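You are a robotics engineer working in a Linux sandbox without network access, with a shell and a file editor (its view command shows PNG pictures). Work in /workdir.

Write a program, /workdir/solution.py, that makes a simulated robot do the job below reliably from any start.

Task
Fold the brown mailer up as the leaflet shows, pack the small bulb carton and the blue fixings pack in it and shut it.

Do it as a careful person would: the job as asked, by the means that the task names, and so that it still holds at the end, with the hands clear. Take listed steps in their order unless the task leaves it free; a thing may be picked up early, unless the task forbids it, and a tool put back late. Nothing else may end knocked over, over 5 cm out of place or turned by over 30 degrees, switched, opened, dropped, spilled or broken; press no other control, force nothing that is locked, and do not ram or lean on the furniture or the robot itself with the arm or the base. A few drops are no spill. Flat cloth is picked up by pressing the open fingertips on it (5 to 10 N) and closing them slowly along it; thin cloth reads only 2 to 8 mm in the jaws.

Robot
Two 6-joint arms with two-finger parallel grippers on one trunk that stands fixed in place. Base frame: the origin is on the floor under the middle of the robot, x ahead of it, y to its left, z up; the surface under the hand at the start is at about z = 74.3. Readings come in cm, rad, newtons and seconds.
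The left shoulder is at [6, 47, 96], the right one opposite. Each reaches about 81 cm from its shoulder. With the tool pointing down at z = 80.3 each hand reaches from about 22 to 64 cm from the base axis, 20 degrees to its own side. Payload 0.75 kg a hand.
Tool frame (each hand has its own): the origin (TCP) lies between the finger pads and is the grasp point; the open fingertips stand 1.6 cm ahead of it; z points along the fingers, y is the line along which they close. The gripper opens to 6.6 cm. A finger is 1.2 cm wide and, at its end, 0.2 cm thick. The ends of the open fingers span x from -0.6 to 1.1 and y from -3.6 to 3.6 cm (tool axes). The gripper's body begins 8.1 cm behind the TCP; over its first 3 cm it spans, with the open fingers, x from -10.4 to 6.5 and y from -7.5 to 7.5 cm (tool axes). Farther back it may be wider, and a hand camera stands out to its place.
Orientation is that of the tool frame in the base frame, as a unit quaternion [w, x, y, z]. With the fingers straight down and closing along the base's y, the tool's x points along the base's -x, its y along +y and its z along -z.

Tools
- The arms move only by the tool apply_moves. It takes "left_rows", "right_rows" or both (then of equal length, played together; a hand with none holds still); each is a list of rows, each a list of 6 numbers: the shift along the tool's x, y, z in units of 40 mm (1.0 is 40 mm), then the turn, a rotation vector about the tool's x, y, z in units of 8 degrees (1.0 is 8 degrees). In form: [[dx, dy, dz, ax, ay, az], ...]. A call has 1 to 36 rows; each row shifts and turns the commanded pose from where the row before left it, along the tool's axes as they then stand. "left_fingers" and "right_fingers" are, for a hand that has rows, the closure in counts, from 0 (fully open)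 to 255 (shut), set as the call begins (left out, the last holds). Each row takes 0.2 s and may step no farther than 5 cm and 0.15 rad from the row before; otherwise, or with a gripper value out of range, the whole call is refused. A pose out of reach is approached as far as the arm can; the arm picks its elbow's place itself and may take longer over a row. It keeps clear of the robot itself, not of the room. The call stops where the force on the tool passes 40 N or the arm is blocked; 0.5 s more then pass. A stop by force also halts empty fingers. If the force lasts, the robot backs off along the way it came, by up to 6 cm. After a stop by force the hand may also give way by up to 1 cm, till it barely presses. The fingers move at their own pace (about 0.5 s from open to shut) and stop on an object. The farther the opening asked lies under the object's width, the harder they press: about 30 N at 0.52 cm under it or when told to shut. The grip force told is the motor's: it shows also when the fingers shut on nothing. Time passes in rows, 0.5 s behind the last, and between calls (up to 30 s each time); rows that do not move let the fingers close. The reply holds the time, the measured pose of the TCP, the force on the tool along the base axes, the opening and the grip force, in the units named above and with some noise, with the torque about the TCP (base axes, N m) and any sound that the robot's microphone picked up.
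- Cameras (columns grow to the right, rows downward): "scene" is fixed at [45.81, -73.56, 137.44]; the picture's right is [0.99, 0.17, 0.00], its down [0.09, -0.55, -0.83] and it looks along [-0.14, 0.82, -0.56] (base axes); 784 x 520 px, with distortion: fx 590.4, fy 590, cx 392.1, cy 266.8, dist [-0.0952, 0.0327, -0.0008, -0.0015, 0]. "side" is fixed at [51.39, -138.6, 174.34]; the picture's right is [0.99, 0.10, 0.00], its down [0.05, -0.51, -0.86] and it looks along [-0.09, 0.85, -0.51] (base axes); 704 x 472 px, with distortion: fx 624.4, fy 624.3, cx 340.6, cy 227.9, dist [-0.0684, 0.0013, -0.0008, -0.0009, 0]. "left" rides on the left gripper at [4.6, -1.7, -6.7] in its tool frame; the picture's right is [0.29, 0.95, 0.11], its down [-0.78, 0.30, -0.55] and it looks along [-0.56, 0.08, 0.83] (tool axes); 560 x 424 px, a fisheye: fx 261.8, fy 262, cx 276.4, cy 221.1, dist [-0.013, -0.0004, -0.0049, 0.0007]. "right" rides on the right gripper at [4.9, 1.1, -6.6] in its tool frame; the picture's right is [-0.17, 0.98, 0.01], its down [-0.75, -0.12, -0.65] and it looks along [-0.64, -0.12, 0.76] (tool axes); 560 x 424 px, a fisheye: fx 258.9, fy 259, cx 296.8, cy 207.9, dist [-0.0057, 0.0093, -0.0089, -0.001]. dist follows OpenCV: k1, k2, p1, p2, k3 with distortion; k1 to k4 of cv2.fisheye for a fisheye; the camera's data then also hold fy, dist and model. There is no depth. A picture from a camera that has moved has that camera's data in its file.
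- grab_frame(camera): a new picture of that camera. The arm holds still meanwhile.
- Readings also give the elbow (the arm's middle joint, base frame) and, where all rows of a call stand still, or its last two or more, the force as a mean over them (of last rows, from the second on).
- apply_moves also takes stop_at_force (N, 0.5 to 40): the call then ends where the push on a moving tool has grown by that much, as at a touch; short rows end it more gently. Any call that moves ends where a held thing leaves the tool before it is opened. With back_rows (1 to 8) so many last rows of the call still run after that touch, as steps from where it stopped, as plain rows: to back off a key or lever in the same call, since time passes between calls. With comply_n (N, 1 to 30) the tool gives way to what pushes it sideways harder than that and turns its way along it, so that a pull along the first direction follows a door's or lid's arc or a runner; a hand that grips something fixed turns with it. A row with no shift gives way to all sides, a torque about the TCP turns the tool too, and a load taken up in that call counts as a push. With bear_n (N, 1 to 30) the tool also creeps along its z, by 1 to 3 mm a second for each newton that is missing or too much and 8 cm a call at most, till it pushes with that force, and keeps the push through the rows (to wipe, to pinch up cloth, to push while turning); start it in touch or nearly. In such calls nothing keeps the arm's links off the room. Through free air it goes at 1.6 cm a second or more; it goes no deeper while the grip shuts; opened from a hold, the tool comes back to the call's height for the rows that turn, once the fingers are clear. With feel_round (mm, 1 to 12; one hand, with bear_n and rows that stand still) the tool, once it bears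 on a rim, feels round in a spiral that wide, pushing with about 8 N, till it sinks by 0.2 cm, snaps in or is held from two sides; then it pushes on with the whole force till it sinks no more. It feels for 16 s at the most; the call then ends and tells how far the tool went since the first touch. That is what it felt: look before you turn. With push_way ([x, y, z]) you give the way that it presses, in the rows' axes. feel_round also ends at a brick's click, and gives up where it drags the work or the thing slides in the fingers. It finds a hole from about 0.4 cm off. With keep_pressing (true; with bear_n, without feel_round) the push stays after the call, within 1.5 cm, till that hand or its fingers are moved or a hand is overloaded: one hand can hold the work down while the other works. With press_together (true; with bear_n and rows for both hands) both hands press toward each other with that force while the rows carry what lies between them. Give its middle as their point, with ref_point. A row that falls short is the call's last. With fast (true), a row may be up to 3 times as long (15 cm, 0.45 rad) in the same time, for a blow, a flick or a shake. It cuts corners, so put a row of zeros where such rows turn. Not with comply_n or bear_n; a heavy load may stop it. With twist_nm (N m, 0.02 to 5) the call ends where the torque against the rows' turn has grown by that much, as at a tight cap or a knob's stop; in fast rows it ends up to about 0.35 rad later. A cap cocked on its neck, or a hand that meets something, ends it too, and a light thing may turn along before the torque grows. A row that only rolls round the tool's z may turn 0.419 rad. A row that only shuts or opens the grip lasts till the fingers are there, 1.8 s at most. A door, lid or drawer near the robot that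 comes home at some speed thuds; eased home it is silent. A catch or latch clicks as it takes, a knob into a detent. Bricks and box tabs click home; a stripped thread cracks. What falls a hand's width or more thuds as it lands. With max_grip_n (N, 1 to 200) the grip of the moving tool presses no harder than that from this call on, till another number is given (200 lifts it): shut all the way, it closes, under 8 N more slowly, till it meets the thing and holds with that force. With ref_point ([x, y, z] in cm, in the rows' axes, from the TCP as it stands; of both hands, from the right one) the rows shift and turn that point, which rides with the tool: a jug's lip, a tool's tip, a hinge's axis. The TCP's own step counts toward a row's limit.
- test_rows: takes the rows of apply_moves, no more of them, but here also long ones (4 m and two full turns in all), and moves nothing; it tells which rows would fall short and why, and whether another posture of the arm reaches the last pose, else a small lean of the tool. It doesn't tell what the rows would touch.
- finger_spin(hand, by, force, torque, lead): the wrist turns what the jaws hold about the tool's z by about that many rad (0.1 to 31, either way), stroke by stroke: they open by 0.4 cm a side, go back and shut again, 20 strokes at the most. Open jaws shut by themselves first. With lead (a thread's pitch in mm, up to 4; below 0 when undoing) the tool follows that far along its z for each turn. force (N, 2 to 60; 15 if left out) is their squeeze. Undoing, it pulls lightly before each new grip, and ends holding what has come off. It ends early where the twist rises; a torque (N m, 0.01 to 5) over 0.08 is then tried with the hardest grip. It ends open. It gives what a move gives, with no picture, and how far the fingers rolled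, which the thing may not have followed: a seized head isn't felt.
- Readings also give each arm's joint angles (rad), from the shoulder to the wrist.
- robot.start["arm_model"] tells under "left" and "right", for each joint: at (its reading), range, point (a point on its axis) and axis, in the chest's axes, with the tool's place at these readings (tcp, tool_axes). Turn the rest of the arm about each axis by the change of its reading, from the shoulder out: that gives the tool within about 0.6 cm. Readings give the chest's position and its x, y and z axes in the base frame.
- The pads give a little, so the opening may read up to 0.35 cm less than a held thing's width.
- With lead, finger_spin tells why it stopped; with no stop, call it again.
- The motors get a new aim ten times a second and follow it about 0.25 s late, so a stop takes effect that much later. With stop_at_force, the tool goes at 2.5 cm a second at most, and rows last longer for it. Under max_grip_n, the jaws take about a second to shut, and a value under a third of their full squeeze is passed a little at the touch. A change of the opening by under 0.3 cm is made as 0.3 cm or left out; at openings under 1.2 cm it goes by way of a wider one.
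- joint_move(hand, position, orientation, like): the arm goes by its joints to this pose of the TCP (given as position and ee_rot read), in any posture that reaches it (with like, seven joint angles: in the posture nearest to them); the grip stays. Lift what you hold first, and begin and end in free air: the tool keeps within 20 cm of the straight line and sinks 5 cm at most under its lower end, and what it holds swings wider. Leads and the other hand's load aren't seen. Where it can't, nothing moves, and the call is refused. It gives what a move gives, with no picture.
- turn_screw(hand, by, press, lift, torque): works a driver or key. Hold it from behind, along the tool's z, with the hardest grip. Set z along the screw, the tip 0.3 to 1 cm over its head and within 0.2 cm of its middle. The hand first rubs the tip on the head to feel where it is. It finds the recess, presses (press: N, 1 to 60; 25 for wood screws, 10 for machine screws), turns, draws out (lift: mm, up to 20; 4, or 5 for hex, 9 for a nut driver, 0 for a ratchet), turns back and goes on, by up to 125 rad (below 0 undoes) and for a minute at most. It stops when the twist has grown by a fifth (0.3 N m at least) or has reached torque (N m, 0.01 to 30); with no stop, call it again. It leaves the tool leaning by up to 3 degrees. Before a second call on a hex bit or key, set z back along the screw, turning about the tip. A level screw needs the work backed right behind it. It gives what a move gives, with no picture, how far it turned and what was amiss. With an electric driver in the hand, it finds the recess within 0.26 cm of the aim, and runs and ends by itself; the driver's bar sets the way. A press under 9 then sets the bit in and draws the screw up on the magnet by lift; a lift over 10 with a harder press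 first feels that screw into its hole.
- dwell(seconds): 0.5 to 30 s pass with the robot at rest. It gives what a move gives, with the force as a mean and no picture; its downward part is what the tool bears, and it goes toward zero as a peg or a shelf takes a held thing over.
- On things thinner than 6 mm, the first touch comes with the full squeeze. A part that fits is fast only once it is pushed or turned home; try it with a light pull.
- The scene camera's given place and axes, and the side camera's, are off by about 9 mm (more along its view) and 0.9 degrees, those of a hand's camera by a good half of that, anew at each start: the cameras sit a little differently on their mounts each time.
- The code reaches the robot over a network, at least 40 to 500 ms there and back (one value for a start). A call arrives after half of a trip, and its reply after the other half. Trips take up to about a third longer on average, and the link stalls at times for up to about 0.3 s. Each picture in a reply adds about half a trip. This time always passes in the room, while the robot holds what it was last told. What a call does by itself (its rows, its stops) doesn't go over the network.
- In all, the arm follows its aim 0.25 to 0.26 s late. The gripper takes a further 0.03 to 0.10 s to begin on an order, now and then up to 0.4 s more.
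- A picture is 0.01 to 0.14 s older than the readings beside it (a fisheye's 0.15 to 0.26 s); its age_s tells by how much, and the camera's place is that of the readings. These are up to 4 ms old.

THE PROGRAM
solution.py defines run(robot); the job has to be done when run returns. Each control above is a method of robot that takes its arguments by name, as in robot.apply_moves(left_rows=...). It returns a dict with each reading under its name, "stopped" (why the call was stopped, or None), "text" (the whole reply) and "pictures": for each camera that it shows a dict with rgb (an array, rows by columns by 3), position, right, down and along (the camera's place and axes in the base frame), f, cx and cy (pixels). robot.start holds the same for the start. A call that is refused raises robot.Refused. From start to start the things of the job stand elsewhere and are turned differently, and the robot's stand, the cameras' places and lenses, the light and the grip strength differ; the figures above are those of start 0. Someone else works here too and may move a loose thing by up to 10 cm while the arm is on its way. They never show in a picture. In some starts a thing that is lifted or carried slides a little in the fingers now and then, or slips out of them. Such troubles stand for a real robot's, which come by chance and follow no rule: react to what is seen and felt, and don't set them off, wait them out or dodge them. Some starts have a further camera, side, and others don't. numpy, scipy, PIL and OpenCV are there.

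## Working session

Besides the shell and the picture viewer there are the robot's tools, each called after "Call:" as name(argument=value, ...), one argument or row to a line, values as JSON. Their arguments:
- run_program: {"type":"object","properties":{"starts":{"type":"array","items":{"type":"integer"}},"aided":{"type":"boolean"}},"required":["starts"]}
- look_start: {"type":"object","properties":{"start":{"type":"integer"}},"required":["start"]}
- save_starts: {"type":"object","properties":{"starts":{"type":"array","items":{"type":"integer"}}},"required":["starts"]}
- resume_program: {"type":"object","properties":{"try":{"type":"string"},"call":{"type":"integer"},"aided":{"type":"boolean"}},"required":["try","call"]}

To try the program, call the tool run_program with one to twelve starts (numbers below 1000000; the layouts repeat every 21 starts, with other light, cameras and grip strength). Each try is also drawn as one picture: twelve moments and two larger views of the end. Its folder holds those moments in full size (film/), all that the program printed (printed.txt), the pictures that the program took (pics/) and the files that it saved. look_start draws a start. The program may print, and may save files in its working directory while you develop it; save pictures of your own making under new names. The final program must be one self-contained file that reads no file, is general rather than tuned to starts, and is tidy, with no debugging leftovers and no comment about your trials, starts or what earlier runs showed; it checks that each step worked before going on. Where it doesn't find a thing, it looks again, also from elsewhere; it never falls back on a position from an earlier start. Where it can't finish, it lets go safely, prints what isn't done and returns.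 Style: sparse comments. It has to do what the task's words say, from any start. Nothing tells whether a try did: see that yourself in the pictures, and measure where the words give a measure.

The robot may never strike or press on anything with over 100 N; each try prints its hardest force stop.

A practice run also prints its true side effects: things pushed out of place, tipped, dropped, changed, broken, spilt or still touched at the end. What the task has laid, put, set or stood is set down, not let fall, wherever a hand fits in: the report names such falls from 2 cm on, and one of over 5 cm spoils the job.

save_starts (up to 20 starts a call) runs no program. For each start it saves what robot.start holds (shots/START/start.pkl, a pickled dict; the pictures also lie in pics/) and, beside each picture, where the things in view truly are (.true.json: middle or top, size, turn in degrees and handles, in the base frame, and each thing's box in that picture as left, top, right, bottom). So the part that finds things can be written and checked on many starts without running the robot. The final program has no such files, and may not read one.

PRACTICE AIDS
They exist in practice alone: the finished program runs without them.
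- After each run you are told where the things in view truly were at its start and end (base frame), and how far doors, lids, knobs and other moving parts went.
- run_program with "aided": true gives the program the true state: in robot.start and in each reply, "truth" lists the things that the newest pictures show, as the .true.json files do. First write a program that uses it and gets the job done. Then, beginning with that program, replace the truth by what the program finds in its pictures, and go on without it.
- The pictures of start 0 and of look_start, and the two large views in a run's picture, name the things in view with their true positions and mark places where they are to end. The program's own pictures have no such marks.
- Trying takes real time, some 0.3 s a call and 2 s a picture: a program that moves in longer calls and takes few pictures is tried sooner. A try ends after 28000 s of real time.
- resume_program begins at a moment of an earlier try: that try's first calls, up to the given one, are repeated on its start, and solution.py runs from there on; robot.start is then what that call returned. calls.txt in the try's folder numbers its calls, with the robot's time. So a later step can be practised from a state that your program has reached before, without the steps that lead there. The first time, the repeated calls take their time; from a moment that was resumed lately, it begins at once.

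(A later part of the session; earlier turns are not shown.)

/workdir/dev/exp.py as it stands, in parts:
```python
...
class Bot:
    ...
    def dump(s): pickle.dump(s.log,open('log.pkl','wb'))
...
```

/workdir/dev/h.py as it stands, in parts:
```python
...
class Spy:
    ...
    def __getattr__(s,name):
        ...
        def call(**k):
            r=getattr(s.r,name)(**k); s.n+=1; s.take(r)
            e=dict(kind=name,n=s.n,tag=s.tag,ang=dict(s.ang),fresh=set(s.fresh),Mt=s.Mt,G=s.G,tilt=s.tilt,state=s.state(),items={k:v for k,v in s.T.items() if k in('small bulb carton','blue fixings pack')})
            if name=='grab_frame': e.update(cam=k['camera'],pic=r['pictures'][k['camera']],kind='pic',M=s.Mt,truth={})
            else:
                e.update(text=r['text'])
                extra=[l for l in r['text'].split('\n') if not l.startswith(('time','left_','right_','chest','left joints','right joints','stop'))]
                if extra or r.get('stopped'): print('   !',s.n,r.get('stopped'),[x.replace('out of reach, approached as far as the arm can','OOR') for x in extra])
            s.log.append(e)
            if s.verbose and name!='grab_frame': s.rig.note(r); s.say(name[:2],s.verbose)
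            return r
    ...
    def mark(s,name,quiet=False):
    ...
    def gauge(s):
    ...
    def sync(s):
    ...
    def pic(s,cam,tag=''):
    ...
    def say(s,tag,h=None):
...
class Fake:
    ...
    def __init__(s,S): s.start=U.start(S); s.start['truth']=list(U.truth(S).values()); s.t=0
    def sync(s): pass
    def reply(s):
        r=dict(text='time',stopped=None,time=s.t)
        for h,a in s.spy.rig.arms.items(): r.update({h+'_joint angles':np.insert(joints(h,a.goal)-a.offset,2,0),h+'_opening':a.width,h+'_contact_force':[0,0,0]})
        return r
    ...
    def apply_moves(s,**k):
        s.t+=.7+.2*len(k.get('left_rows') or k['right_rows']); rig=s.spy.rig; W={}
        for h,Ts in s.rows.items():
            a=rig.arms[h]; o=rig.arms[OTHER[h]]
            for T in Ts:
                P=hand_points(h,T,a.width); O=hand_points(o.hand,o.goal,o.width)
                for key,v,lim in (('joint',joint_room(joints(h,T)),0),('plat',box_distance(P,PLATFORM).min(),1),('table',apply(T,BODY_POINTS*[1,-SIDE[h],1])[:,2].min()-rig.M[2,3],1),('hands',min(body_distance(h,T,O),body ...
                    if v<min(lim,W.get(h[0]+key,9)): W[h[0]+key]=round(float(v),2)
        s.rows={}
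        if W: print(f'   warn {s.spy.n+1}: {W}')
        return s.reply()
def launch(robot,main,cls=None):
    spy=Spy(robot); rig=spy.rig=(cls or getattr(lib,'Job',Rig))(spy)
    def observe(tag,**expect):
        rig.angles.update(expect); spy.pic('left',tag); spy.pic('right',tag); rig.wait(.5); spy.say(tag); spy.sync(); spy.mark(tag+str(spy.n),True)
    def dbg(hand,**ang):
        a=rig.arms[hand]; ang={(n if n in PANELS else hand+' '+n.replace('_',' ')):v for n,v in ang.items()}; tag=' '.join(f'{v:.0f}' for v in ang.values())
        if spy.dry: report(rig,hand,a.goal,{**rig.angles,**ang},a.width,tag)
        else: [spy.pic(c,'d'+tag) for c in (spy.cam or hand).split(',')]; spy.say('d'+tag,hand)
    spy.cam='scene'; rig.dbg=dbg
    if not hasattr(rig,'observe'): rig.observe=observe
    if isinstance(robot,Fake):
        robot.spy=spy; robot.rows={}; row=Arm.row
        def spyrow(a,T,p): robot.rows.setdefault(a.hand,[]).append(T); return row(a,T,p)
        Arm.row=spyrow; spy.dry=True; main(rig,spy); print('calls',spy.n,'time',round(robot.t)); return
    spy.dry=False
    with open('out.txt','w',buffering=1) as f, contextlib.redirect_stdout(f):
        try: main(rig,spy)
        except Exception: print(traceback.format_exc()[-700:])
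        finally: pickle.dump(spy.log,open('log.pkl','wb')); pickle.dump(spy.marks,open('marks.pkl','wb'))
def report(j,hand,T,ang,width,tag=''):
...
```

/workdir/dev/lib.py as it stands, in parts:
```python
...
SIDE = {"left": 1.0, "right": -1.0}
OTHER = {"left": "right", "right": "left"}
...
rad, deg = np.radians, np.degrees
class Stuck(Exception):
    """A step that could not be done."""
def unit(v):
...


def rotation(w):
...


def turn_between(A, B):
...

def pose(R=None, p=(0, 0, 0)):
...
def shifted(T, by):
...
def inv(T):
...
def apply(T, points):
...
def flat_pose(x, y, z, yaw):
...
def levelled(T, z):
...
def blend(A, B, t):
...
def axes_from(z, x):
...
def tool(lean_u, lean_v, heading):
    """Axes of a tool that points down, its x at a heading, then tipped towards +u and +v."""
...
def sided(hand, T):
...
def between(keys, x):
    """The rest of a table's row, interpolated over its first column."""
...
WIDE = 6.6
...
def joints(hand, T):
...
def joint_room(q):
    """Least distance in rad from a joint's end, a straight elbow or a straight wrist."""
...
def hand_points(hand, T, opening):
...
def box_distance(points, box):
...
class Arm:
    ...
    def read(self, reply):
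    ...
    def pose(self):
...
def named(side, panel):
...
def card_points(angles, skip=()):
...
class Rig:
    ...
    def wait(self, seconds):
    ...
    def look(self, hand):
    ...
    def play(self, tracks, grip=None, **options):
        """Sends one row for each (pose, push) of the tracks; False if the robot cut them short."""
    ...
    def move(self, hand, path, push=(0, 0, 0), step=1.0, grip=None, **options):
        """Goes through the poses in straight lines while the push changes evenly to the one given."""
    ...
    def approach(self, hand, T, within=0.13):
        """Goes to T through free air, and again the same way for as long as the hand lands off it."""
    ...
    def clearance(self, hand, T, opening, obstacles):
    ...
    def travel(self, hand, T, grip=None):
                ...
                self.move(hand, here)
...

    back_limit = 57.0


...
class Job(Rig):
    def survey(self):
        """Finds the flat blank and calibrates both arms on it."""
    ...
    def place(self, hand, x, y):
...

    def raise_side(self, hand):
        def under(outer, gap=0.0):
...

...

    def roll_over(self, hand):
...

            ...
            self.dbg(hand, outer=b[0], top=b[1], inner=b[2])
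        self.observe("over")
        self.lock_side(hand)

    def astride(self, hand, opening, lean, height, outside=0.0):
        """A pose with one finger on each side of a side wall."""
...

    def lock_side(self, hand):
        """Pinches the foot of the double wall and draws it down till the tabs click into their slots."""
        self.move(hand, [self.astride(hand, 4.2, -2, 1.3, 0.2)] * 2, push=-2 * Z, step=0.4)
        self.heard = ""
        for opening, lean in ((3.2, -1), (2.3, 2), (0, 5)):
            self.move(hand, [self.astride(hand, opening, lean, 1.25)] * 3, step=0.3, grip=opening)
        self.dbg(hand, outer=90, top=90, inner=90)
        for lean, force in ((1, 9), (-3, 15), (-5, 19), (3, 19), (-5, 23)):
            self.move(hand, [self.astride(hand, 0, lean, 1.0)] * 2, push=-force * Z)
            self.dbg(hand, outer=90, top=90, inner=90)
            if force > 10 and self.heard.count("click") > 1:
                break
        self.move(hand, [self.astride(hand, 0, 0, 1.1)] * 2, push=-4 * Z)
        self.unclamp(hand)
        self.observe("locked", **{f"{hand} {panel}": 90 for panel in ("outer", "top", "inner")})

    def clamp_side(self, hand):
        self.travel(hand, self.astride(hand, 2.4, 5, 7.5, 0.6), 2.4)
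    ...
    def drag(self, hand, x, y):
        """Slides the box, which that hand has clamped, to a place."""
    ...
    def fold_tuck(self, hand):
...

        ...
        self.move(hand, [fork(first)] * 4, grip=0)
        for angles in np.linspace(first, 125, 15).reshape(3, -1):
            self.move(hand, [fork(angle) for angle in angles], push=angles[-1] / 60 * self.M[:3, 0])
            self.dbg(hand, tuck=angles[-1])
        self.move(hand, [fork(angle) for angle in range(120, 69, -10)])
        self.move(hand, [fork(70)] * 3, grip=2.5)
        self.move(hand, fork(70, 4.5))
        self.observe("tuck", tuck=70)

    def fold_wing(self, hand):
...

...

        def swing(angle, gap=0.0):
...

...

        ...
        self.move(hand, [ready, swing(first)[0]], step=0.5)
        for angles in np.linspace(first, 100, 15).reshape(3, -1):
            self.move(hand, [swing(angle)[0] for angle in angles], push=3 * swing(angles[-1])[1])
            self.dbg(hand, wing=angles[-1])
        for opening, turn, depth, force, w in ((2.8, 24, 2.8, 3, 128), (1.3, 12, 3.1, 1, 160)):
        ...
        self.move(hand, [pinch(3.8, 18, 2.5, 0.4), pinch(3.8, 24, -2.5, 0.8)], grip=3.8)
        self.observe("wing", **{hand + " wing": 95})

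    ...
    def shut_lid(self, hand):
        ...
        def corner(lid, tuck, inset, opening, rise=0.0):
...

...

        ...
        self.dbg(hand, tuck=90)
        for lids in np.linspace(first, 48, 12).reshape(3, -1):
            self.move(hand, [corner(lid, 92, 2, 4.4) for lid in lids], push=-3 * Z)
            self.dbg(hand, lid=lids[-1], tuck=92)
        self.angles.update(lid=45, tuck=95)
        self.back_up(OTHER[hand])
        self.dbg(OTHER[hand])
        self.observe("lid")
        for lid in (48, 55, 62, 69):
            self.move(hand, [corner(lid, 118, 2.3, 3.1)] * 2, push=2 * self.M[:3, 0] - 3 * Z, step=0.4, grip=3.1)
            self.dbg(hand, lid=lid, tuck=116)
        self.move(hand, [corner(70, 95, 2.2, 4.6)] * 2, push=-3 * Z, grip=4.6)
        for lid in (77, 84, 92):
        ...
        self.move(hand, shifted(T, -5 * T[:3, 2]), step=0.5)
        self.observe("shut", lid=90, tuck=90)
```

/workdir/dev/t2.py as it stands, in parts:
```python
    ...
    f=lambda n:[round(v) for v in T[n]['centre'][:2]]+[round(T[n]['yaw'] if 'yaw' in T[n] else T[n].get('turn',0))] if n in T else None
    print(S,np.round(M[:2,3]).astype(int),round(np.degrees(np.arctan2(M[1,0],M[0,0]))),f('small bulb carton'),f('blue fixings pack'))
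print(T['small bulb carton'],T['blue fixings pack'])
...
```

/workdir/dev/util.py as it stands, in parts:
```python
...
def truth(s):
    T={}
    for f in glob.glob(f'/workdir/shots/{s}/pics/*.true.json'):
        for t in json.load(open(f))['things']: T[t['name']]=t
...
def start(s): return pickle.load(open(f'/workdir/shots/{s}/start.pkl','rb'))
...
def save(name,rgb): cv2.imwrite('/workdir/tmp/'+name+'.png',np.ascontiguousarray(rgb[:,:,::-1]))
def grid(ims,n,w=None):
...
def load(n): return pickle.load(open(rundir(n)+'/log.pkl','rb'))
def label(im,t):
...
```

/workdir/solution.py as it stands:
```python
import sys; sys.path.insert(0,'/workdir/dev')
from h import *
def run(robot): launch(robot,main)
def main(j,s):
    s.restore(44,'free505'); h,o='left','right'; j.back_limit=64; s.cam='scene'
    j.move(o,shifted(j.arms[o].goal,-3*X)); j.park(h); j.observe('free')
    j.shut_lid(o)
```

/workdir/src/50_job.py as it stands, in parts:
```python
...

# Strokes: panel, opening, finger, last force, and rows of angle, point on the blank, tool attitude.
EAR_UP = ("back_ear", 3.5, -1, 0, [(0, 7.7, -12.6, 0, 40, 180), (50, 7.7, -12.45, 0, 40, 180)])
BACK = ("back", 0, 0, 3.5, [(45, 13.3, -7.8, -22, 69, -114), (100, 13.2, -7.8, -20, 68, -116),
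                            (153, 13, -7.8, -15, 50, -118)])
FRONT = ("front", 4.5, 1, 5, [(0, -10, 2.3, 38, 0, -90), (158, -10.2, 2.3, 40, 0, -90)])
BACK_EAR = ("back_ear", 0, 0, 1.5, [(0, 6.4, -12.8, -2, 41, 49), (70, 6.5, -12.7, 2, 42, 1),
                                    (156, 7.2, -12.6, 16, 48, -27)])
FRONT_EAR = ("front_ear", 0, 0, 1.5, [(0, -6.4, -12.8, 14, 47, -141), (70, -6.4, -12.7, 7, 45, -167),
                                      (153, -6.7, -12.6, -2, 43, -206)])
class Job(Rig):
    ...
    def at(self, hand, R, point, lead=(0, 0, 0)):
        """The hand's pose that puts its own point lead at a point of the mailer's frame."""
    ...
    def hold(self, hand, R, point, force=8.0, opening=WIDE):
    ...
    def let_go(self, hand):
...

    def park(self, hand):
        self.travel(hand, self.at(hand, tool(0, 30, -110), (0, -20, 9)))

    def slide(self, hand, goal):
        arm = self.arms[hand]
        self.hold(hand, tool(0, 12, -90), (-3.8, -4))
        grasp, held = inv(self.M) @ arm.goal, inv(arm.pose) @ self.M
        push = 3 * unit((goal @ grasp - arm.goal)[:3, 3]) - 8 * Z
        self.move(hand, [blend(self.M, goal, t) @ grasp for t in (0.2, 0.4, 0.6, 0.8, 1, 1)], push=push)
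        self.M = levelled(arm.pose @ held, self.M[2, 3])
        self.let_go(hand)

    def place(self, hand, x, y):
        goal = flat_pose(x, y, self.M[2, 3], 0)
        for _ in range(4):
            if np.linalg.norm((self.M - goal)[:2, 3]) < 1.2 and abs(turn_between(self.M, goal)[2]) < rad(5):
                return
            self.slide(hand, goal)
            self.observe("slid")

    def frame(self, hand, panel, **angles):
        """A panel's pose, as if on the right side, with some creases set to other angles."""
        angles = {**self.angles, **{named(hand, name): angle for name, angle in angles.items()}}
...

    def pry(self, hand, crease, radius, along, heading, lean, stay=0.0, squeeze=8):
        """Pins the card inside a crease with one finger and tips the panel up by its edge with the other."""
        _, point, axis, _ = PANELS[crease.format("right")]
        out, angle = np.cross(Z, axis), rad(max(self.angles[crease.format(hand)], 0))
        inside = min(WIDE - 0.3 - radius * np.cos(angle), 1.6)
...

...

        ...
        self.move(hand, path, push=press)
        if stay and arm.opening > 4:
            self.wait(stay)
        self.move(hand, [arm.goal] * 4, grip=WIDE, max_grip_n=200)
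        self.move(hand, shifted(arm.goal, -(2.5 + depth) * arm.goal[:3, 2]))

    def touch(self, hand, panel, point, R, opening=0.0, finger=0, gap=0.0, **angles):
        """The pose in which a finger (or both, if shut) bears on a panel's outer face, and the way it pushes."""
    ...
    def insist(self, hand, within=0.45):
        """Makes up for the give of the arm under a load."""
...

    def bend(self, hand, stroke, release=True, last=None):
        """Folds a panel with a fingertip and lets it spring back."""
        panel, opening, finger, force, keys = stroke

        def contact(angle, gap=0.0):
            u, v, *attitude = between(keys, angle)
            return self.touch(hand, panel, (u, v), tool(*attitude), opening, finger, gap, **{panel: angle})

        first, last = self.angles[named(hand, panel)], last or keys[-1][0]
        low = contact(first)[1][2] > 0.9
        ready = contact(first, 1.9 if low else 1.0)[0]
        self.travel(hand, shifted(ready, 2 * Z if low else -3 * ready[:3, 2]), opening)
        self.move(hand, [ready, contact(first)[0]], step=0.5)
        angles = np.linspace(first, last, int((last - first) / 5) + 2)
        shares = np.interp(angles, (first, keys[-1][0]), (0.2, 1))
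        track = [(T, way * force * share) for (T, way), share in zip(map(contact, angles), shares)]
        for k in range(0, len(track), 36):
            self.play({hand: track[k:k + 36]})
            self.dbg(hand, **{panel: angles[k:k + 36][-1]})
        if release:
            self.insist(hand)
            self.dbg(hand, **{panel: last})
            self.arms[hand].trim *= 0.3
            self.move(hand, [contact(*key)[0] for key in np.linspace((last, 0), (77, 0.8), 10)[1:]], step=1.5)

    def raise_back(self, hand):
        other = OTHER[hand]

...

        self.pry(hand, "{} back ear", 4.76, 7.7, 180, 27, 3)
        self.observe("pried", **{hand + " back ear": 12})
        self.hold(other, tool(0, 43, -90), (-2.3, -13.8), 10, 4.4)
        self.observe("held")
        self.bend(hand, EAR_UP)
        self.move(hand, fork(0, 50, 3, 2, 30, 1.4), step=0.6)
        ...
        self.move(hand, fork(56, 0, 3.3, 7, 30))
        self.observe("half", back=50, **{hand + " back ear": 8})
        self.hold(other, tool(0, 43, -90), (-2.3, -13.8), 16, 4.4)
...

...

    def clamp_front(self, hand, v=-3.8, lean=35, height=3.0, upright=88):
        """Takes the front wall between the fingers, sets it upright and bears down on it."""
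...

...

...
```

```bash
cd /workdir && cat > dev/t_items.py <<'E'
from util import *
ims=[]
for name in ('small bulb carton','blue fixings pack'):
  for s in range(20):
    best=None
    for c in ('left','right'):
        f=glob.glob(f'/workdir/shots/{s}/pics/*{c}.true.json')[0]
        for t in json.load(open(f))['things']:
            if t['name']==name:
                b=t['box']; a=(b[2]-b[0])*(b[3]-b[1])
                if best is None or a>best[0]: best=(a,f,b,t)
    if best is None: ims.append(np.zeros((120,120,3),np.uint8)); continue
    im=cv2.imread(best[1].replace('.true.json','.png'))[:,:,::-1]; b=best[2]
    ims.append(label(cv2.getRectSubPix(np.ascontiguousarray(im),(120,120),((b[0]+b[2])/2,(b[1]+b[3])/2)),s))
    if best[3]['tilt']: print(s,best[3])
save('a',grid(ims,10))
E
python3 dev/t_items.py
```

```text
Traceback (most recent call last):
  File "/workdir/dev/t_items.py", line 10, in <module>
    b=t['box']; a=(b[2]-b[0])*(b[3]-b[1])
      ~^^^^^^^
KeyError: 'box'
```

View /workdir/tmp/a.png

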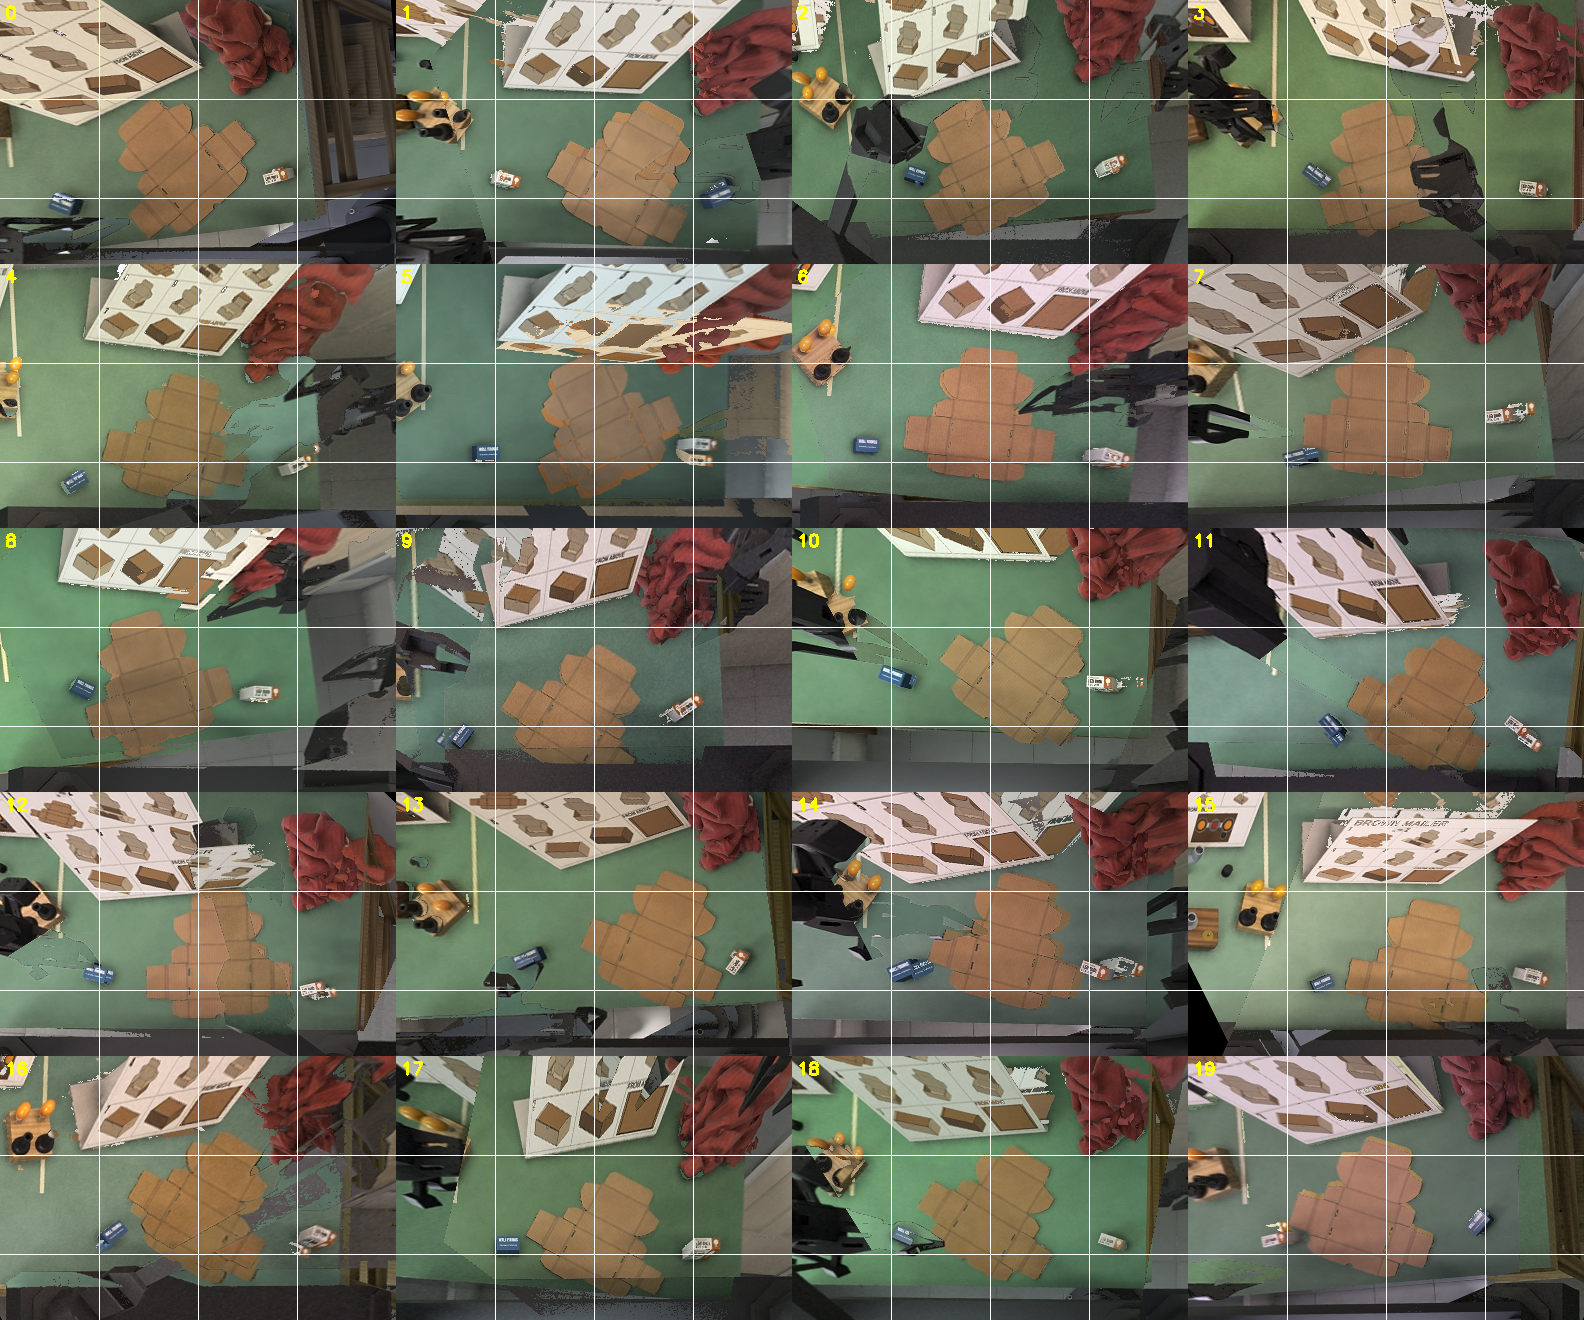

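```bash
cd /workdir && sed -i "s/if t\['name'\]==name:/if t['name']==name and 'box' in t:/" dev/t_items.py && cat >> dev/t_items.py <<'E'
print({tuple(truth(s)['brown mailer']['size']) for s in range(20)})
E
python3 dev/t_items.py
```

```text
{(18.6, 10.8, 0.3)}
```

View /workdir/tmp/a.png

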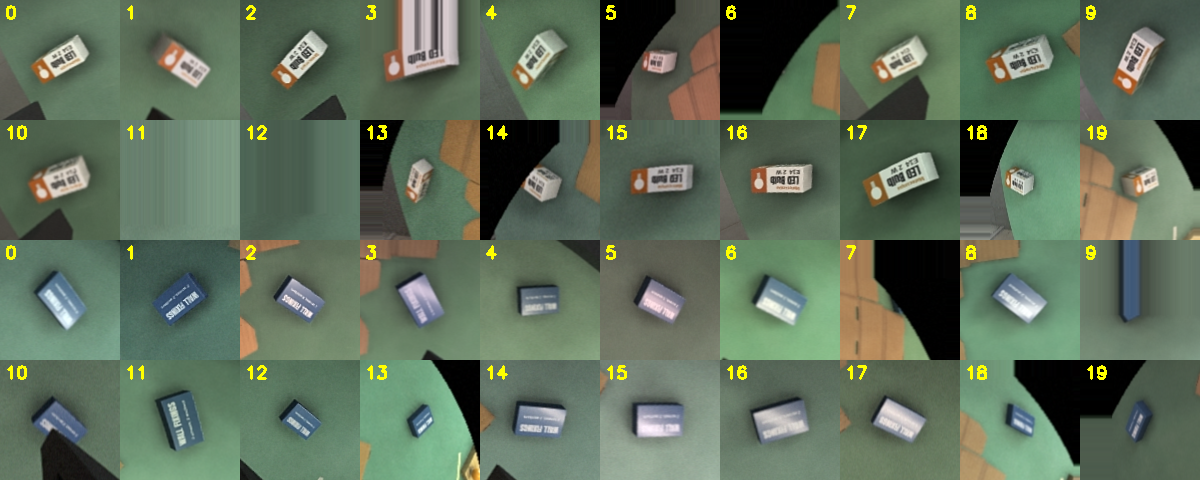

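```bash
cd /workdir && cp -r src tmp/src_047 && python3 - <<'E'
import re
p='src/50_job.py'; s=open(p).read()
def rep(a,b,n=1):
    global s
    assert s.count(a)>=1,a
    s=s.replace(a,b) if n==0 else s.replace(a,b,n)
def method(name,new):
    global s
    m=re.search(r'    def '+name+r'\(self.*?(?=\n    def |\Z)',s,re.S); s=s[:m.start()]+new.rstrip('\n')+'\n'+s[m.end():]
rep('''# Strokes:''','''TOP_VIEW = (tool(0, 10, -140), (-5.6, -6.5, 20.5))
SIDE_VIEW = (tool(0, 33, -90), (2, -20, 18))

# Pries: panel, its width, place along the crease, heading, lean, squeeze, and the angle that stays.
PRY_INNER = ("inner", 5.43, 0, 180, 27, 8, 7)
PRY_EAR = ("back_ear", 4.76, 7.7, 180, 27, 8, 12)
PRY_FRONT = ("front", 5.7, -6, -90, 25, 10, 11)

# Strokes:''')
method('park','''    def park(self, hand):
        self.travel(hand, self.at(hand, *SIDE_VIEW), WIDE)

    def views(self, hand):
        """Pictures of the mailer from above and from the side; free hands end up parked."""
        other, pictures = OTHER[hand], []
        if not self.arms[other].push.any():
            self.park(other)
            pictures.append(self.look(other))
        for view in TOP_VIEW, SIDE_VIEW:
            self.travel(hand, self.at(hand, *view), WIDE)
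            pictures.append(self.look(hand))
        return pictures

    def until(self, crease, least, step, *arguments, tries=3):
        """Repeats a step till a crease stays folded that far."""
        for _ in range(tries):
            if self.angles[crease] < least:
                step(*arguments)
        if self.angles[crease] < least:
            raise Stuck(f"the {crease} panel does not stay folded")
''')
method('slide','''    def slide(self, goal):
        def room(hand):
            grasp = sided(hand, pose(tool(0, 12, -90), (-3.8, -4, CARD)))
            return min(min(8 * joint_room(joints(hand, T)), box_distance(hand_points(hand, T, WIDE), PLATFORM).min())
                       for T in (self.M @ grasp, goal @ grasp))

        hand = max(SIDE, key=room)
        arm = self.arms[hand]
        self.park(OTHER[hand])
        self.hold(hand, tool(0, 12, -90), (-3.8, -4))
        grasp, held = inv(self.M) @ arm.goal, inv(arm.pose) @ self.M
        push = 3 * unit((goal @ grasp - arm.goal)[:3, 3]) - 8 * Z
        self.move(hand, [blend(self.M, goal, t) @ grasp for t in (0.2, 0.4, 0.6, 0.8, 1, 1)], push=push)
        self.M = levelled(arm.pose @ held, self.M[2, 3])
        self.let_go(hand)
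''')
rep('''            self.slide(hand, goal)
            self.observe("slid")''','''            self.slide(goal)
            self.observe(hand)''')
rep('''    def pry(self, hand, crease, radius, along, heading, lean, stay=0.0, squeeze=8):''','''    def pry(self, hand, how):''')
rep('''        _, point, axis, _ = PANELS[crease.format("right")]
        out, angle = np.cross(Z, axis), rad(max(self.angles[crease.format(hand)], 0))''','''        panel, radius, along, heading, lean, squeeze, stays = how
        _, point, axis, _ = PANELS[named("right", panel)]
        out, angle = np.cross(Z, axis), rad(max(self.angles[named(hand, panel)], 0))''')
rep('''        if stay and arm.opening > 4:
            self.wait(stay)
''','''        self.dbg(hand)
        self.wait(3)
        stays *= arm.opening > 4
''')
rep('''-(2.5 + depth) * arm.goal[:3, 2]))
''','''-(2.5 + depth) * arm.goal[:3, 2]))
        self.observe(hand, **{panel: stays})
''')
method('bend','''    def bend(self, hand, stroke, release=True, last=None):
        """Folds a panel with a fingertip and lets it spring back."""
        panel, opening, finger, force, keys = stroke

        def contact(angle, gap=0.0):
            u, v, *attitude = between(keys, angle)
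            return self.touch(hand, panel, (u, v), tool(*attitude), opening, finger, gap, **{panel: angle})

        first, last = self.angles[named(hand, panel)], last or keys[-1][0]
        low = contact(first)[1][2] > 0.9
        ready = contact(first, 1.9 if low else 1.0)[0]
        self.travel(hand, shifted(ready, 2 * Z if low else -3 * ready[:3, 2]), opening)
        self.move(hand, [ready, contact(first)[0]], step=0.5)
        angles = np.linspace(first, last, int(abs(last - first) / 5) + 2)
        shares = np.interp(angles, (first, keys[-1][0]), (0.2, 1))
        self.play({hand: [(T, way * force * share) for (T, way), share in zip(map(contact, angles), shares)]})
        self.dbg(hand, **{panel: last})
        if release:
            self.insist(hand)
            self.dbg(hand, **{panel: last})
            self.arms[hand].trim *= 0.3
            self.move(hand, [contact(*key)[0] for key in np.linspace((last, 0), (77, 0.8), 10)[1:]], step=1.5)
            self.observe(hand, **{panel: 88})
''')
rep('''        self.pry(hand, "{} back ear", 4.76, 7.7, 180, 27, 3)
        self.observe("pried", **{hand + " back ear": 12})
        self.hold(other, tool(0, 43, -90), (-2.3, -13.8), 10, 4.4)
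        self.observe("held")
''','''        self.until(hand + " back ear", 7, self.pry, hand, PRY_EAR)
        self.hold(other, tool(0, 43, -90), (-2.3, -13.8), 10, 4.4)
''')
rep('''    def raise_back(self, hand):
''','''    def lift_back(self, hand):
        """Lifts the back wall and the lid half way, by an ear."""
''')
i=s.index('        self.observe("half"'); k=s.index('    def clamp_front')
s=s[:i]+'''        self.observe(hand, back=50, back_ear=8)

    def raise_back(self, hand):
        self.until("back", 30, self.lift_back, hand)
        self.hold(OTHER[hand], tool(0, 43, -90), (-2.3, -13.8), 16, 4.4)
        self.until("back", 80, self.bend, hand, BACK)
        self.let_go(OTHER[hand])

    def raise_front(self, hand):
        self.until("front", 6, self.pry, hand, PRY_FRONT)
        self.hold(OTHER[hand], tool(0, 43, -90), (2.3, -13.8), 18, 4.4)
        self.until("front", 80, self.bend, hand, FRONT)

    def fold_ears(self, hand):
        for stroke in BACK_EAR, FRONT_EAR:
            self.until(named(hand, stroke[0]), 65, self.bend, hand, stroke)

'''+s[k:]
method('clamp_front','''    def clamp_front(self, hand, v=-3.8, lean=35, height=3.0, upright=88, tilt=0):
        """Takes the front wall between the fingers, sets it upright and bears down on it."""
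        def fork(angle, tilt=0.0, away=0.0):
            R = self.frame(hand, "front", front=angle - tilt)[:3, :3] @ axes_from(rotation(Z * rad(lean)) @ X, -Y)
            wall = self.frame(hand, "front", front=min(angle, 90))
            return self.at(hand, R, apply(wall, (-5.4 - height - away, v - away * np.tan(rad(lean)), CARD / 2 + tilt / 30)))

        angle = self.angles["front"]
        self.exits[hand] = [inv(self.M) @ fork(90, tilt, away) for away in (0, 7.3 - height)]
        self.travel(hand, fork(angle, tilt, 7.3 - height), 2.8)
        self.move(hand, fork(angle, tilt))
        self.move(hand, [fork(a) for a in np.linspace(angle, upright, 4)], grip=1.2)
        self.move(hand, [fork(upright)] * 4, grip=0)
        self.move(hand, fork(upright), push=-8 * Z)
        self.angles["front"] = 88
''')
open(p,'w').write(s)
E
cat runs/044_start6/out.txt | head -40; grep -n "upright\|96" runs/044_start6/solution.py | head
```

```text
443 d l -5.3,1.6,2.2 lag 1,-2,3 F -1,1,10 g0.25 dM 0.2,-0.1,0.1,0.2 F=91 B=90 T=61 lbe=90 lfe=90 lw=1 lo=90 lt=86 li=94 rbe=90 rfe=90 rw=1 ro=90 rt=80 ri=99
446 held
452 d29 r 3.7,-10.2,10.7 lag -3,5,0 F 11,1,-6 g4.00 dM 0.0,0.0,0.1,0.0 L=2 rw=48
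455 d65 r 3.5,-9.3,10.9 lag 8,-3,1 F 0,-6,0 g4.00 rw=61
458 d100 r 3.7,-6.7,11.1 lag 4,2,3 F -6,-7,2 g4.03 rw=100
461 d128 r 4.1,-5.5,10.8 lag -2,5,0 F 8,2,-6 g2.81 L=0 rw=135
464 d160 r 5.0,-4.9,10.7 lag 0,3,0 F 7,3,-6 g1.15 dM -0.1,-0.1,0.1,-0.6 rw=166
468 wing L=-1 rw=90
479 d r -5.2,-1.6,2.1 lag 2,2,2 F -4,-4,12 g0.25 dM 0.3,0.7,0.1,-1.5 T=56
482 held
487 d30 l 3.7,10.3,10.8 lag -4,-4,1 F 10,-1,-5 g4.03 dM 0.0,0.1,0.1,0.4 L=2 lw=47
489 d65 l 3.5,9.4,11.1 lag 8,4,3 F 0,6,0 g4.03 lw=60
491 d100 l 3.5,6.8,11.0 lag 2,-1,3 F -6,5,3 g4.07 B=91 T=55 lw=101
493 d128 l 4.2,5.6,10.8 lag -2,-4,0 F 9,-2,-5 g2.81 dM -0.1,0.1,0.1,1.2 L=-0 T=52 lw=136
495 d160 l 5.0,5.0,10.8 lag 0,-3,0 F 6,-2,-5 g1.12 lw=166
499 wing B=90 lw=90
505 free dM 0.5,-0.4,0.1,1.7
6:    j.park(o); j.unclamp(h); j.clamp_front(h,-1.8,10,1.7,96); j.dbg(h); j.observe('held'); s.cam='scene,right'
9:    j.unclamp(h); j.park(h); j.clamp_front(o,-1.8,10,1.7,96); j.dbg(o); j.observe('held'); j.fold_wing(h); j.unclamp(o); j.observe('free')
```

```bash
cd /workdir && cat > dev/ed.py <<'E'
import re
class F:
    def __init__(s,p): s.p='/workdir/src/'+p+'.py'; s.s=open(s.p).read()
    def rep(s,a,b):
        assert s.s.count(a)>=1,a
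        s.s=s.s.replace(a,b); s.save()
    def method(s,name,new):
        m=re.search(r'    def '+name+r'\(self.*?(?=\n    def |\n    @|\n\n\n|\Z)',s.s,re.S)
        s.s=s.s[:m.start()]+new.strip('\n')+('' if s.s[m.end():].startswith('\n\n') else '\n')+s.s[m.end():]; s.save()
    def func(s,name,new):
        m=re.search(r'^def '+name+r'\(.*?(?=\n\n\n|\n\Z)',s.s,re.S|re.M); s.s=s.s[:m.start()]+new.strip('\n')+s.s[m.end():]; s.save()
    def add(s,t): s.s+=t; s.save()
    def save(s): open(s.p,'w').write(s.s)
E
python3 - <<'E'
import sys; sys.path.insert(0,'dev')
from ed import F
f=F('50_job')
f.method('raise_side','''
    def straighten_back(self, hand):
        for last in 93, 105, 120:
            if self.angles["back"] < 84:
                self.bend(hand, BACK, last=last)

    def raise_side(self, hand):
        def under(outer, gap=0.0):
            depth, lean = between([(0, 1.2, 40), (40, 1.8, 40), (90, 2.5, 22)], outer)
            return self.touch(hand, "inner", (0, depth - 21.25), tool(0, lean, 180), 3.5, -1, gap,
                              outer=outer, inner=self.angles[hand + " inner"] + min(outer / 3, 10))[0]

        first = self.angles[hand + " outer"]
        self.travel(hand, shifted(under(first, 1.7), 2 * Z), 3.5)
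        self.move(hand, [under(first, 1.7), under(first)], step=0.5)
        self.dbg(hand, outer=first)
        self.move(hand, [under(outer) for outer in np.linspace(first, 90, 18)], step=1.5)
        self.dbg(hand, outer=90, inner=17)
        self.move(hand, [under(*key) for key in np.linspace((85, 0), (48, 1.5), 6)], step=2)
        self.observe(hand, outer=42)
''')
f.rep('''        self.observe("over")
''','')
f.method('lock_side','''
    def lock_side(self, hand):
        """Pinches the foot of the double wall and draws it down till the tabs click into their slots."""
        self.move(hand, [self.astride(hand, 4.2, -2, 1.3, 0.2)] * 2, push=-2 * Z, step=0.4)
        self.heard = ""
        for opening, lean in ((3.2, -1), (2.3, 2), (0, 5)):
            self.move(hand, [self.astride(hand, opening, lean, 1.25)] * 3, step=0.3, grip=opening)
        self.dbg(hand, outer=90, top=90, inner=90)
        for lean, force in ((1, 9), (-3, 15), (-5, 18), (3, 18), (-5, 20)):
            self.move(hand, [self.astride(hand, 0, lean, 1.0)] * 2, push=-force * Z)
            self.dbg(hand, outer=90, top=90, inner=90)
            if force > 10 and self.heard.count("click") > 1:
                break
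        self.move(hand, [self.astride(hand, 0, 0, 1.1)] * 2, push=-4 * Z)
        self.unclamp(hand)
        self.observe(hand, outer=90, top=85, inner=95)
''')
f.rep('''        self.exits[hand] = [inv(self.M) @ fork(90, tilt, away) for away in (0, 7.3 - height)]
''','')
f.method('unclamp','''
    def unclamp(self, hand, tilt=0):
        T = self.arms[hand].goal
        self.move(hand, [T] * 2)
        self.move(hand, [T] * 3, grip=2.6)
        ahead, up = self.M[:3, 0], T[:3, 2] / T[2, 2] * (self.M[2, 3] + 7.3 - T[2, 3])
        T = pose(rotation(-self.M[:3, 1] * rad(tilt)) @ T[:3, :3], T[:3, 3] + ahead * tilt / 40)
        self.move(hand, [T, shifted(T, up - ahead * (up @ ahead))])
''')
f.rep('''        for angles in np.linspace(first, 125, 15).reshape(3, -1):
            self.move(hand, [fork(angle) for angle in angles], push=angles[-1] / 60 * self.M[:3, 0])
            self.dbg(hand, tuck=angles[-1])
        self.move(hand, [fork(angle) for angle in range(120, 69, -10)])
        self.move(hand, [fork(70)] * 3, grip=2.5)
        self.move(hand, fork(70, 4.5))
        self.observe("tuck", tuck=70)''','''        self.move(hand, [fork(angle) for angle in np.linspace(first, 112, 15)], push=2 * self.M[:3, 0])
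        self.dbg(hand, tuck=112)
        self.move(hand, [fork(angle) for angle in range(105, 54, -10)])
        self.move(hand, [fork(55)] * 3, grip=2.5)
        self.move(hand, fork(55, 4.5))
        self.observe(hand, tuck=55)''')
f.rep('''        for angles in np.linspace(first, 100, 15).reshape(3, -1):
            self.move(hand, [swing(angle)[0] for angle in angles], push=3 * swing(angles[-1])[1])
            self.dbg(hand, wing=angles[-1])''','''        for angles in np.linspace(first, 100, 15).reshape(3, -1):
            self.move(hand, [swing(angle)[0] for angle in angles], push=3 * swing(angles[-1])[1])
        self.dbg(hand, wing=100)''')
f.rep('''self.observe("wing", **{hand + " wing": 95})''','self.observe(hand, wing=90)')
f.rep('''        for lids in np.linspace(first, 48, 12).reshape(3, -1):
            self.move(hand, [corner(lid, 92, 2, 4.4) for lid in lids], push=-3 * Z)
            self.dbg(hand, lid=lids[-1], tuck=92)
''','''        self.move(hand, corner(first, 92, 2, 4.4), push=-3 * Z)
        self.move(hand, [corner(lid, 92, 2, 4.4) for lid in np.linspace(first, 48, 12)], push=-3 * Z)
        self.dbg(hand, lid=48, tuck=92)
''')
f.rep('''        self.observe("lid")
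        for lid in (48, 55, 62, 69):
            self.move(hand, [corner(lid, 118, 2.3, 3.1)] * 2, push=2 * self.M[:3, 0] - 3 * Z, step=0.4, grip=3.1)
''','''        for lid in (48, 55, 62, 69):
            self.move(hand, [corner(lid, 118, 2.3, 3.1)] * 2, push=2 * self.M[:3, 0] - 3 * Z, step=0.4, grip=3.1)
            self.insist(OTHER[hand], 0.3)
''')
f.rep('''        self.observe("shut", lid=90, tuck=90)''','''        self.move(OTHER[hand], shifted(self.arms[OTHER[hand]].goal, 2.5 * self.M[:3, 0]))
        self.observe(hand, lid=90, tuck=90)

    def grasp(self, hand, T, size):
        """The easier of the two ways to take a thing across its width."""
        centre = (*T[:2, 3], self.M[2, 3] + 0.5 * size[2] - 0.4)
        ways = [pose(T[:3, :3] @ rotation(Z * turn) @ tool(17, 0, 0), centre) for turn in (0, np.pi)]
        card = apply(self.M, card_points(self.angles))
        return max(ways, key=lambda G: min(8 * joint_room(joints(hand, G)), *self.clearance(hand, G, WIDE, card)[[0, 2]]))

    def pick(self, hand, name):
        arm = self.arms[hand]
        for _ in range(4):
            aim = self.grasp(hand, *self.items[name])
            self.travel(hand, shifted(aim, 6 * Z), WIDE)
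            self.spot(name, [self.look(hand)])
            G, size = self.grasp(hand, *self.items[name]), self.items[name][1]
            if np.linalg.norm((G - aim)[:3, 3]) < 1.2 and np.linalg.norm(turn_between(G, aim)) < 0.3:
                break
        else:
            return False
        self.approach(hand, shifted(G, (size[2] / 2 + 1) * Z), 0.2)
        self.move(hand, [G, G], step=0.6)
        self.move(hand, [G] * 7, grip=0, max_grip_n=7)
        self.dbg(hand)
        if abs(arm.opening - size[1]) < 0.9:
            self.load = inv(G) @ self.items.pop(name)[0], size
            return True
        self.move(hand, [G] * 3, grip=WIDE, max_grip_n=200)
        self.move(hand, shifted(G, 4 * Z))
        return False

    def set_down(self, hand, name, G, rise):
        self.move(hand, [shifted(G, 0.8 * Z)])
        self.move(hand, [G, G], step=0.3, push=-1.5 * Z)
        self.dbg(hand)
        self.move(hand, [G] * 3, grip=self.arms[hand].opening + 0.9, max_grip_n=200)
        self.items[name] = G @ self.load[0], self.load[1]
        self.move(hand, shifted(G, rise * Z))

    def nearer_hand(self, name):
        return "left" if self.items[name][0][1, 3] > self.M[1, 3] else "right"

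    def put_aside(self, name, x, y):
        hand = self.nearer_hand(name)
        if self.pick(hand, name):
            G = self.arms[hand].goal
            end = pose(G[:3, :3], (x, y, G[2, 3]))
            self.move(hand, [shifted(G, 1.2 * Z), shifted(end, 1.2 * Z)])
            self.set_down(hand, name, end, 4)

    def pack(self, name):
        hand = self.nearer_hand(name)
        if self.pick(hand, name):
            G = self.arms[hand].goal
            height = G[2, 3] - self.M[2, 3]
            slot = self.at(hand, tool(17, 0, 0), (0.4, self.load[1][1] / 2 - 5.2, height))
            above = shifted(slot, 8.5 * Z)
            self.move(hand, shifted(G, 8.5 * Z), step=1.5)
            self.travel(hand, self.at(hand, tool(17, 0, 0), (-1.5, -18, height + 8.5)))
            self.move(hand, above, step=1.5)
            self.look(hand)
            self.approach(hand, shifted(slot, 6.3 * Z), 0.2)
            self.set_down(hand, name, slot, 6.5)
            self.spot(name, [self.look(hand)])
            self.observe(hand)

    def fold_box(self):
        for hand in SIDE:
            self.until(hand + " inner", 4, self.pry, hand, PRY_INNER)
        self.raise_back("left")
        self.place("right", 42.8, 0.5)
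        self.raise_front("right")
        self.fold_ears("right")
        self.clamp_front("right")
        self.let_go("left")
        self.observe("left")
        self.fold_ears("left")
        self.straighten_back("left")
        for hand in "left", "right":
            self.until(hand + " outer", 28, self.raise_side, hand)
            self.until(hand + " inner", 85, self.roll_over, hand)
            if hand == "left":
                self.clamp_side("left")
                self.unclamp("right")
                self.observe("right")
        self.drag("left", 35.5, 0)
        self.unclamp("left")
        self.observe("left")

    def shut_box(self):
        self.clamp_front("left")
        self.observe("right")
        self.until("tuck", 40, self.fold_tuck, "right")
        self.unclamp("left")
        for hand in "right", "left":
            self.clamp_front(OTHER[hand], -1.8, 10, 1.7, 96, 14)
            self.observe(hand)
            self.until(hand + " wing", 78, self.fold_wing, hand)
            self.unclamp(OTHER[hand], 20)
            self.observe(OTHER[hand])
        self.until("lid", 86, self.shut_lid, "right")
''')
g=F('40_rig')
g.rep('back_limit = 57.0','back_limit = 64.0')
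E
python3 - <<'E'
p='/workdir/dev/h.py'; s=open(p).read()
i=s.index("    def observe(tag"); k=s.index("    def dbg(hand")
s=s[:i]+'''    def observe(hand,**expect):
        tag=sys._getframe(1).f_code.co_name; spy.before=dict(rig.angles); spy.expect={named(hand,k):v for k,v in expect.items()}; rig.angles.update(spy.expect)
        spy.obs+=1; spy.tag=f'{spy.obs}:{tag}'; rig.views(hand); spy.tag=''; spy.say(tag); spy.sync(); spy.mark(tag+str(spy.n),True)
    def spot(name,pics=()):
        if spy.dry and name in rig.items: return
        t=spy.T[name]; T=spy.G@flat_pose(*t['centre'],rad(t['yaw'])); rig.items[name]=T,np.array(t['size'])
        if not spy.dry: print(spy.n,name[-6:],apply(inv(rig.M),T[:3,3]).round(1),t['yaw'],t['tilt'])
    spy.obs=0; spy.before={}; spy.expect={}
    if not hasattr(rig,'spot'): rig.spot=spot
'''+s[k:]
s=s.replace("        else: [spy.pic(c,'d'+tag) for c in (spy.cam or hand).split(',')]; spy.say('d'+tag,hand)","        else: [spy.pic(c,'d'+tag) for c in spy.cam.replace('own',hand).split(',') if c]; spy.say('d'+tag,hand)")
s=s.replace("        if spy.dry: report(rig,hand,a.goal,{**rig.angles,**ang},a.width,tag)","        if spy.dry: spy.reports and report(rig,hand,a.goal,{**rig.angles,**ang},a.width,tag)")
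s=s.replace("spy.cam='scene'; rig.dbg=dbg","spy.cam=''; spy.reports=False; rig.dbg=dbg")
s=s.replace("kind='pic',M=s.Mt,truth={})","kind='pic',M=s.Mt,truth={},before=s.before,expect=s.expect)")
s=s.replace("                P=hand_points(h,T,a.width); O=","                P=hand_points(h,T,a.width); s.env.append((s.spy.n,P)); O=").replace("s.t=0\n    def sync(s): pass","s.t=0; s.env=[]\n    def sync(s): pass")
s=s.replace("h+'_opening':a.width,","h+'_opening':a.width or {'pry':5,'pick':3.7}.get(next((f.name for f in traceback.extract_stack()[::-1] if f.name in('pry','pick')),0),0),")
s=s.replace("if W: print(f'   warn {s.spy.n+1}: {W}')","if W: print(f'   warn {s.spy.n+1}: {W}',[f.name for f in traceback.extract_stack() if f.filename.endswith('lib.py')][-5:-1])")
open(p,'w').write(s)
E
dev/mk 6 <<'E'
def main(j,s):
    if s.dry: lib.calibrate=lambda *a:(s.Mt,True)
    j.survey(); s.gauge()
    for n in ('small bulb carton','blue fixings pack'): j.spot(n)
    j.place('left',33,3); n0=s.n
    j.fold_box(); n1=s.n
    for n in ('small bulb carton','blue fixings pack'): j.pack(n)
    n2=s.n; j.shut_box()
    if s.dry: pickle.dump((s.r.env,n0,n1,n2,j.M[2,3]),open('env.pkl','wb'))
E
```

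```text
   warn 105: {'ltable': 0.88} ['raise_back', 'until', 'lift_back', 'move']
   warn 106: {'ltable': 0.8} ['raise_back', 'until', 'lift_back', 'move']
   warn 107: {'ltable': 0.8} ['raise_back', 'until', 'lift_back', 'move']
   warn 110: {'ltable': 0.8} ['lift_back', 'views', 'travel', 'move']
calls 501 time 929
```

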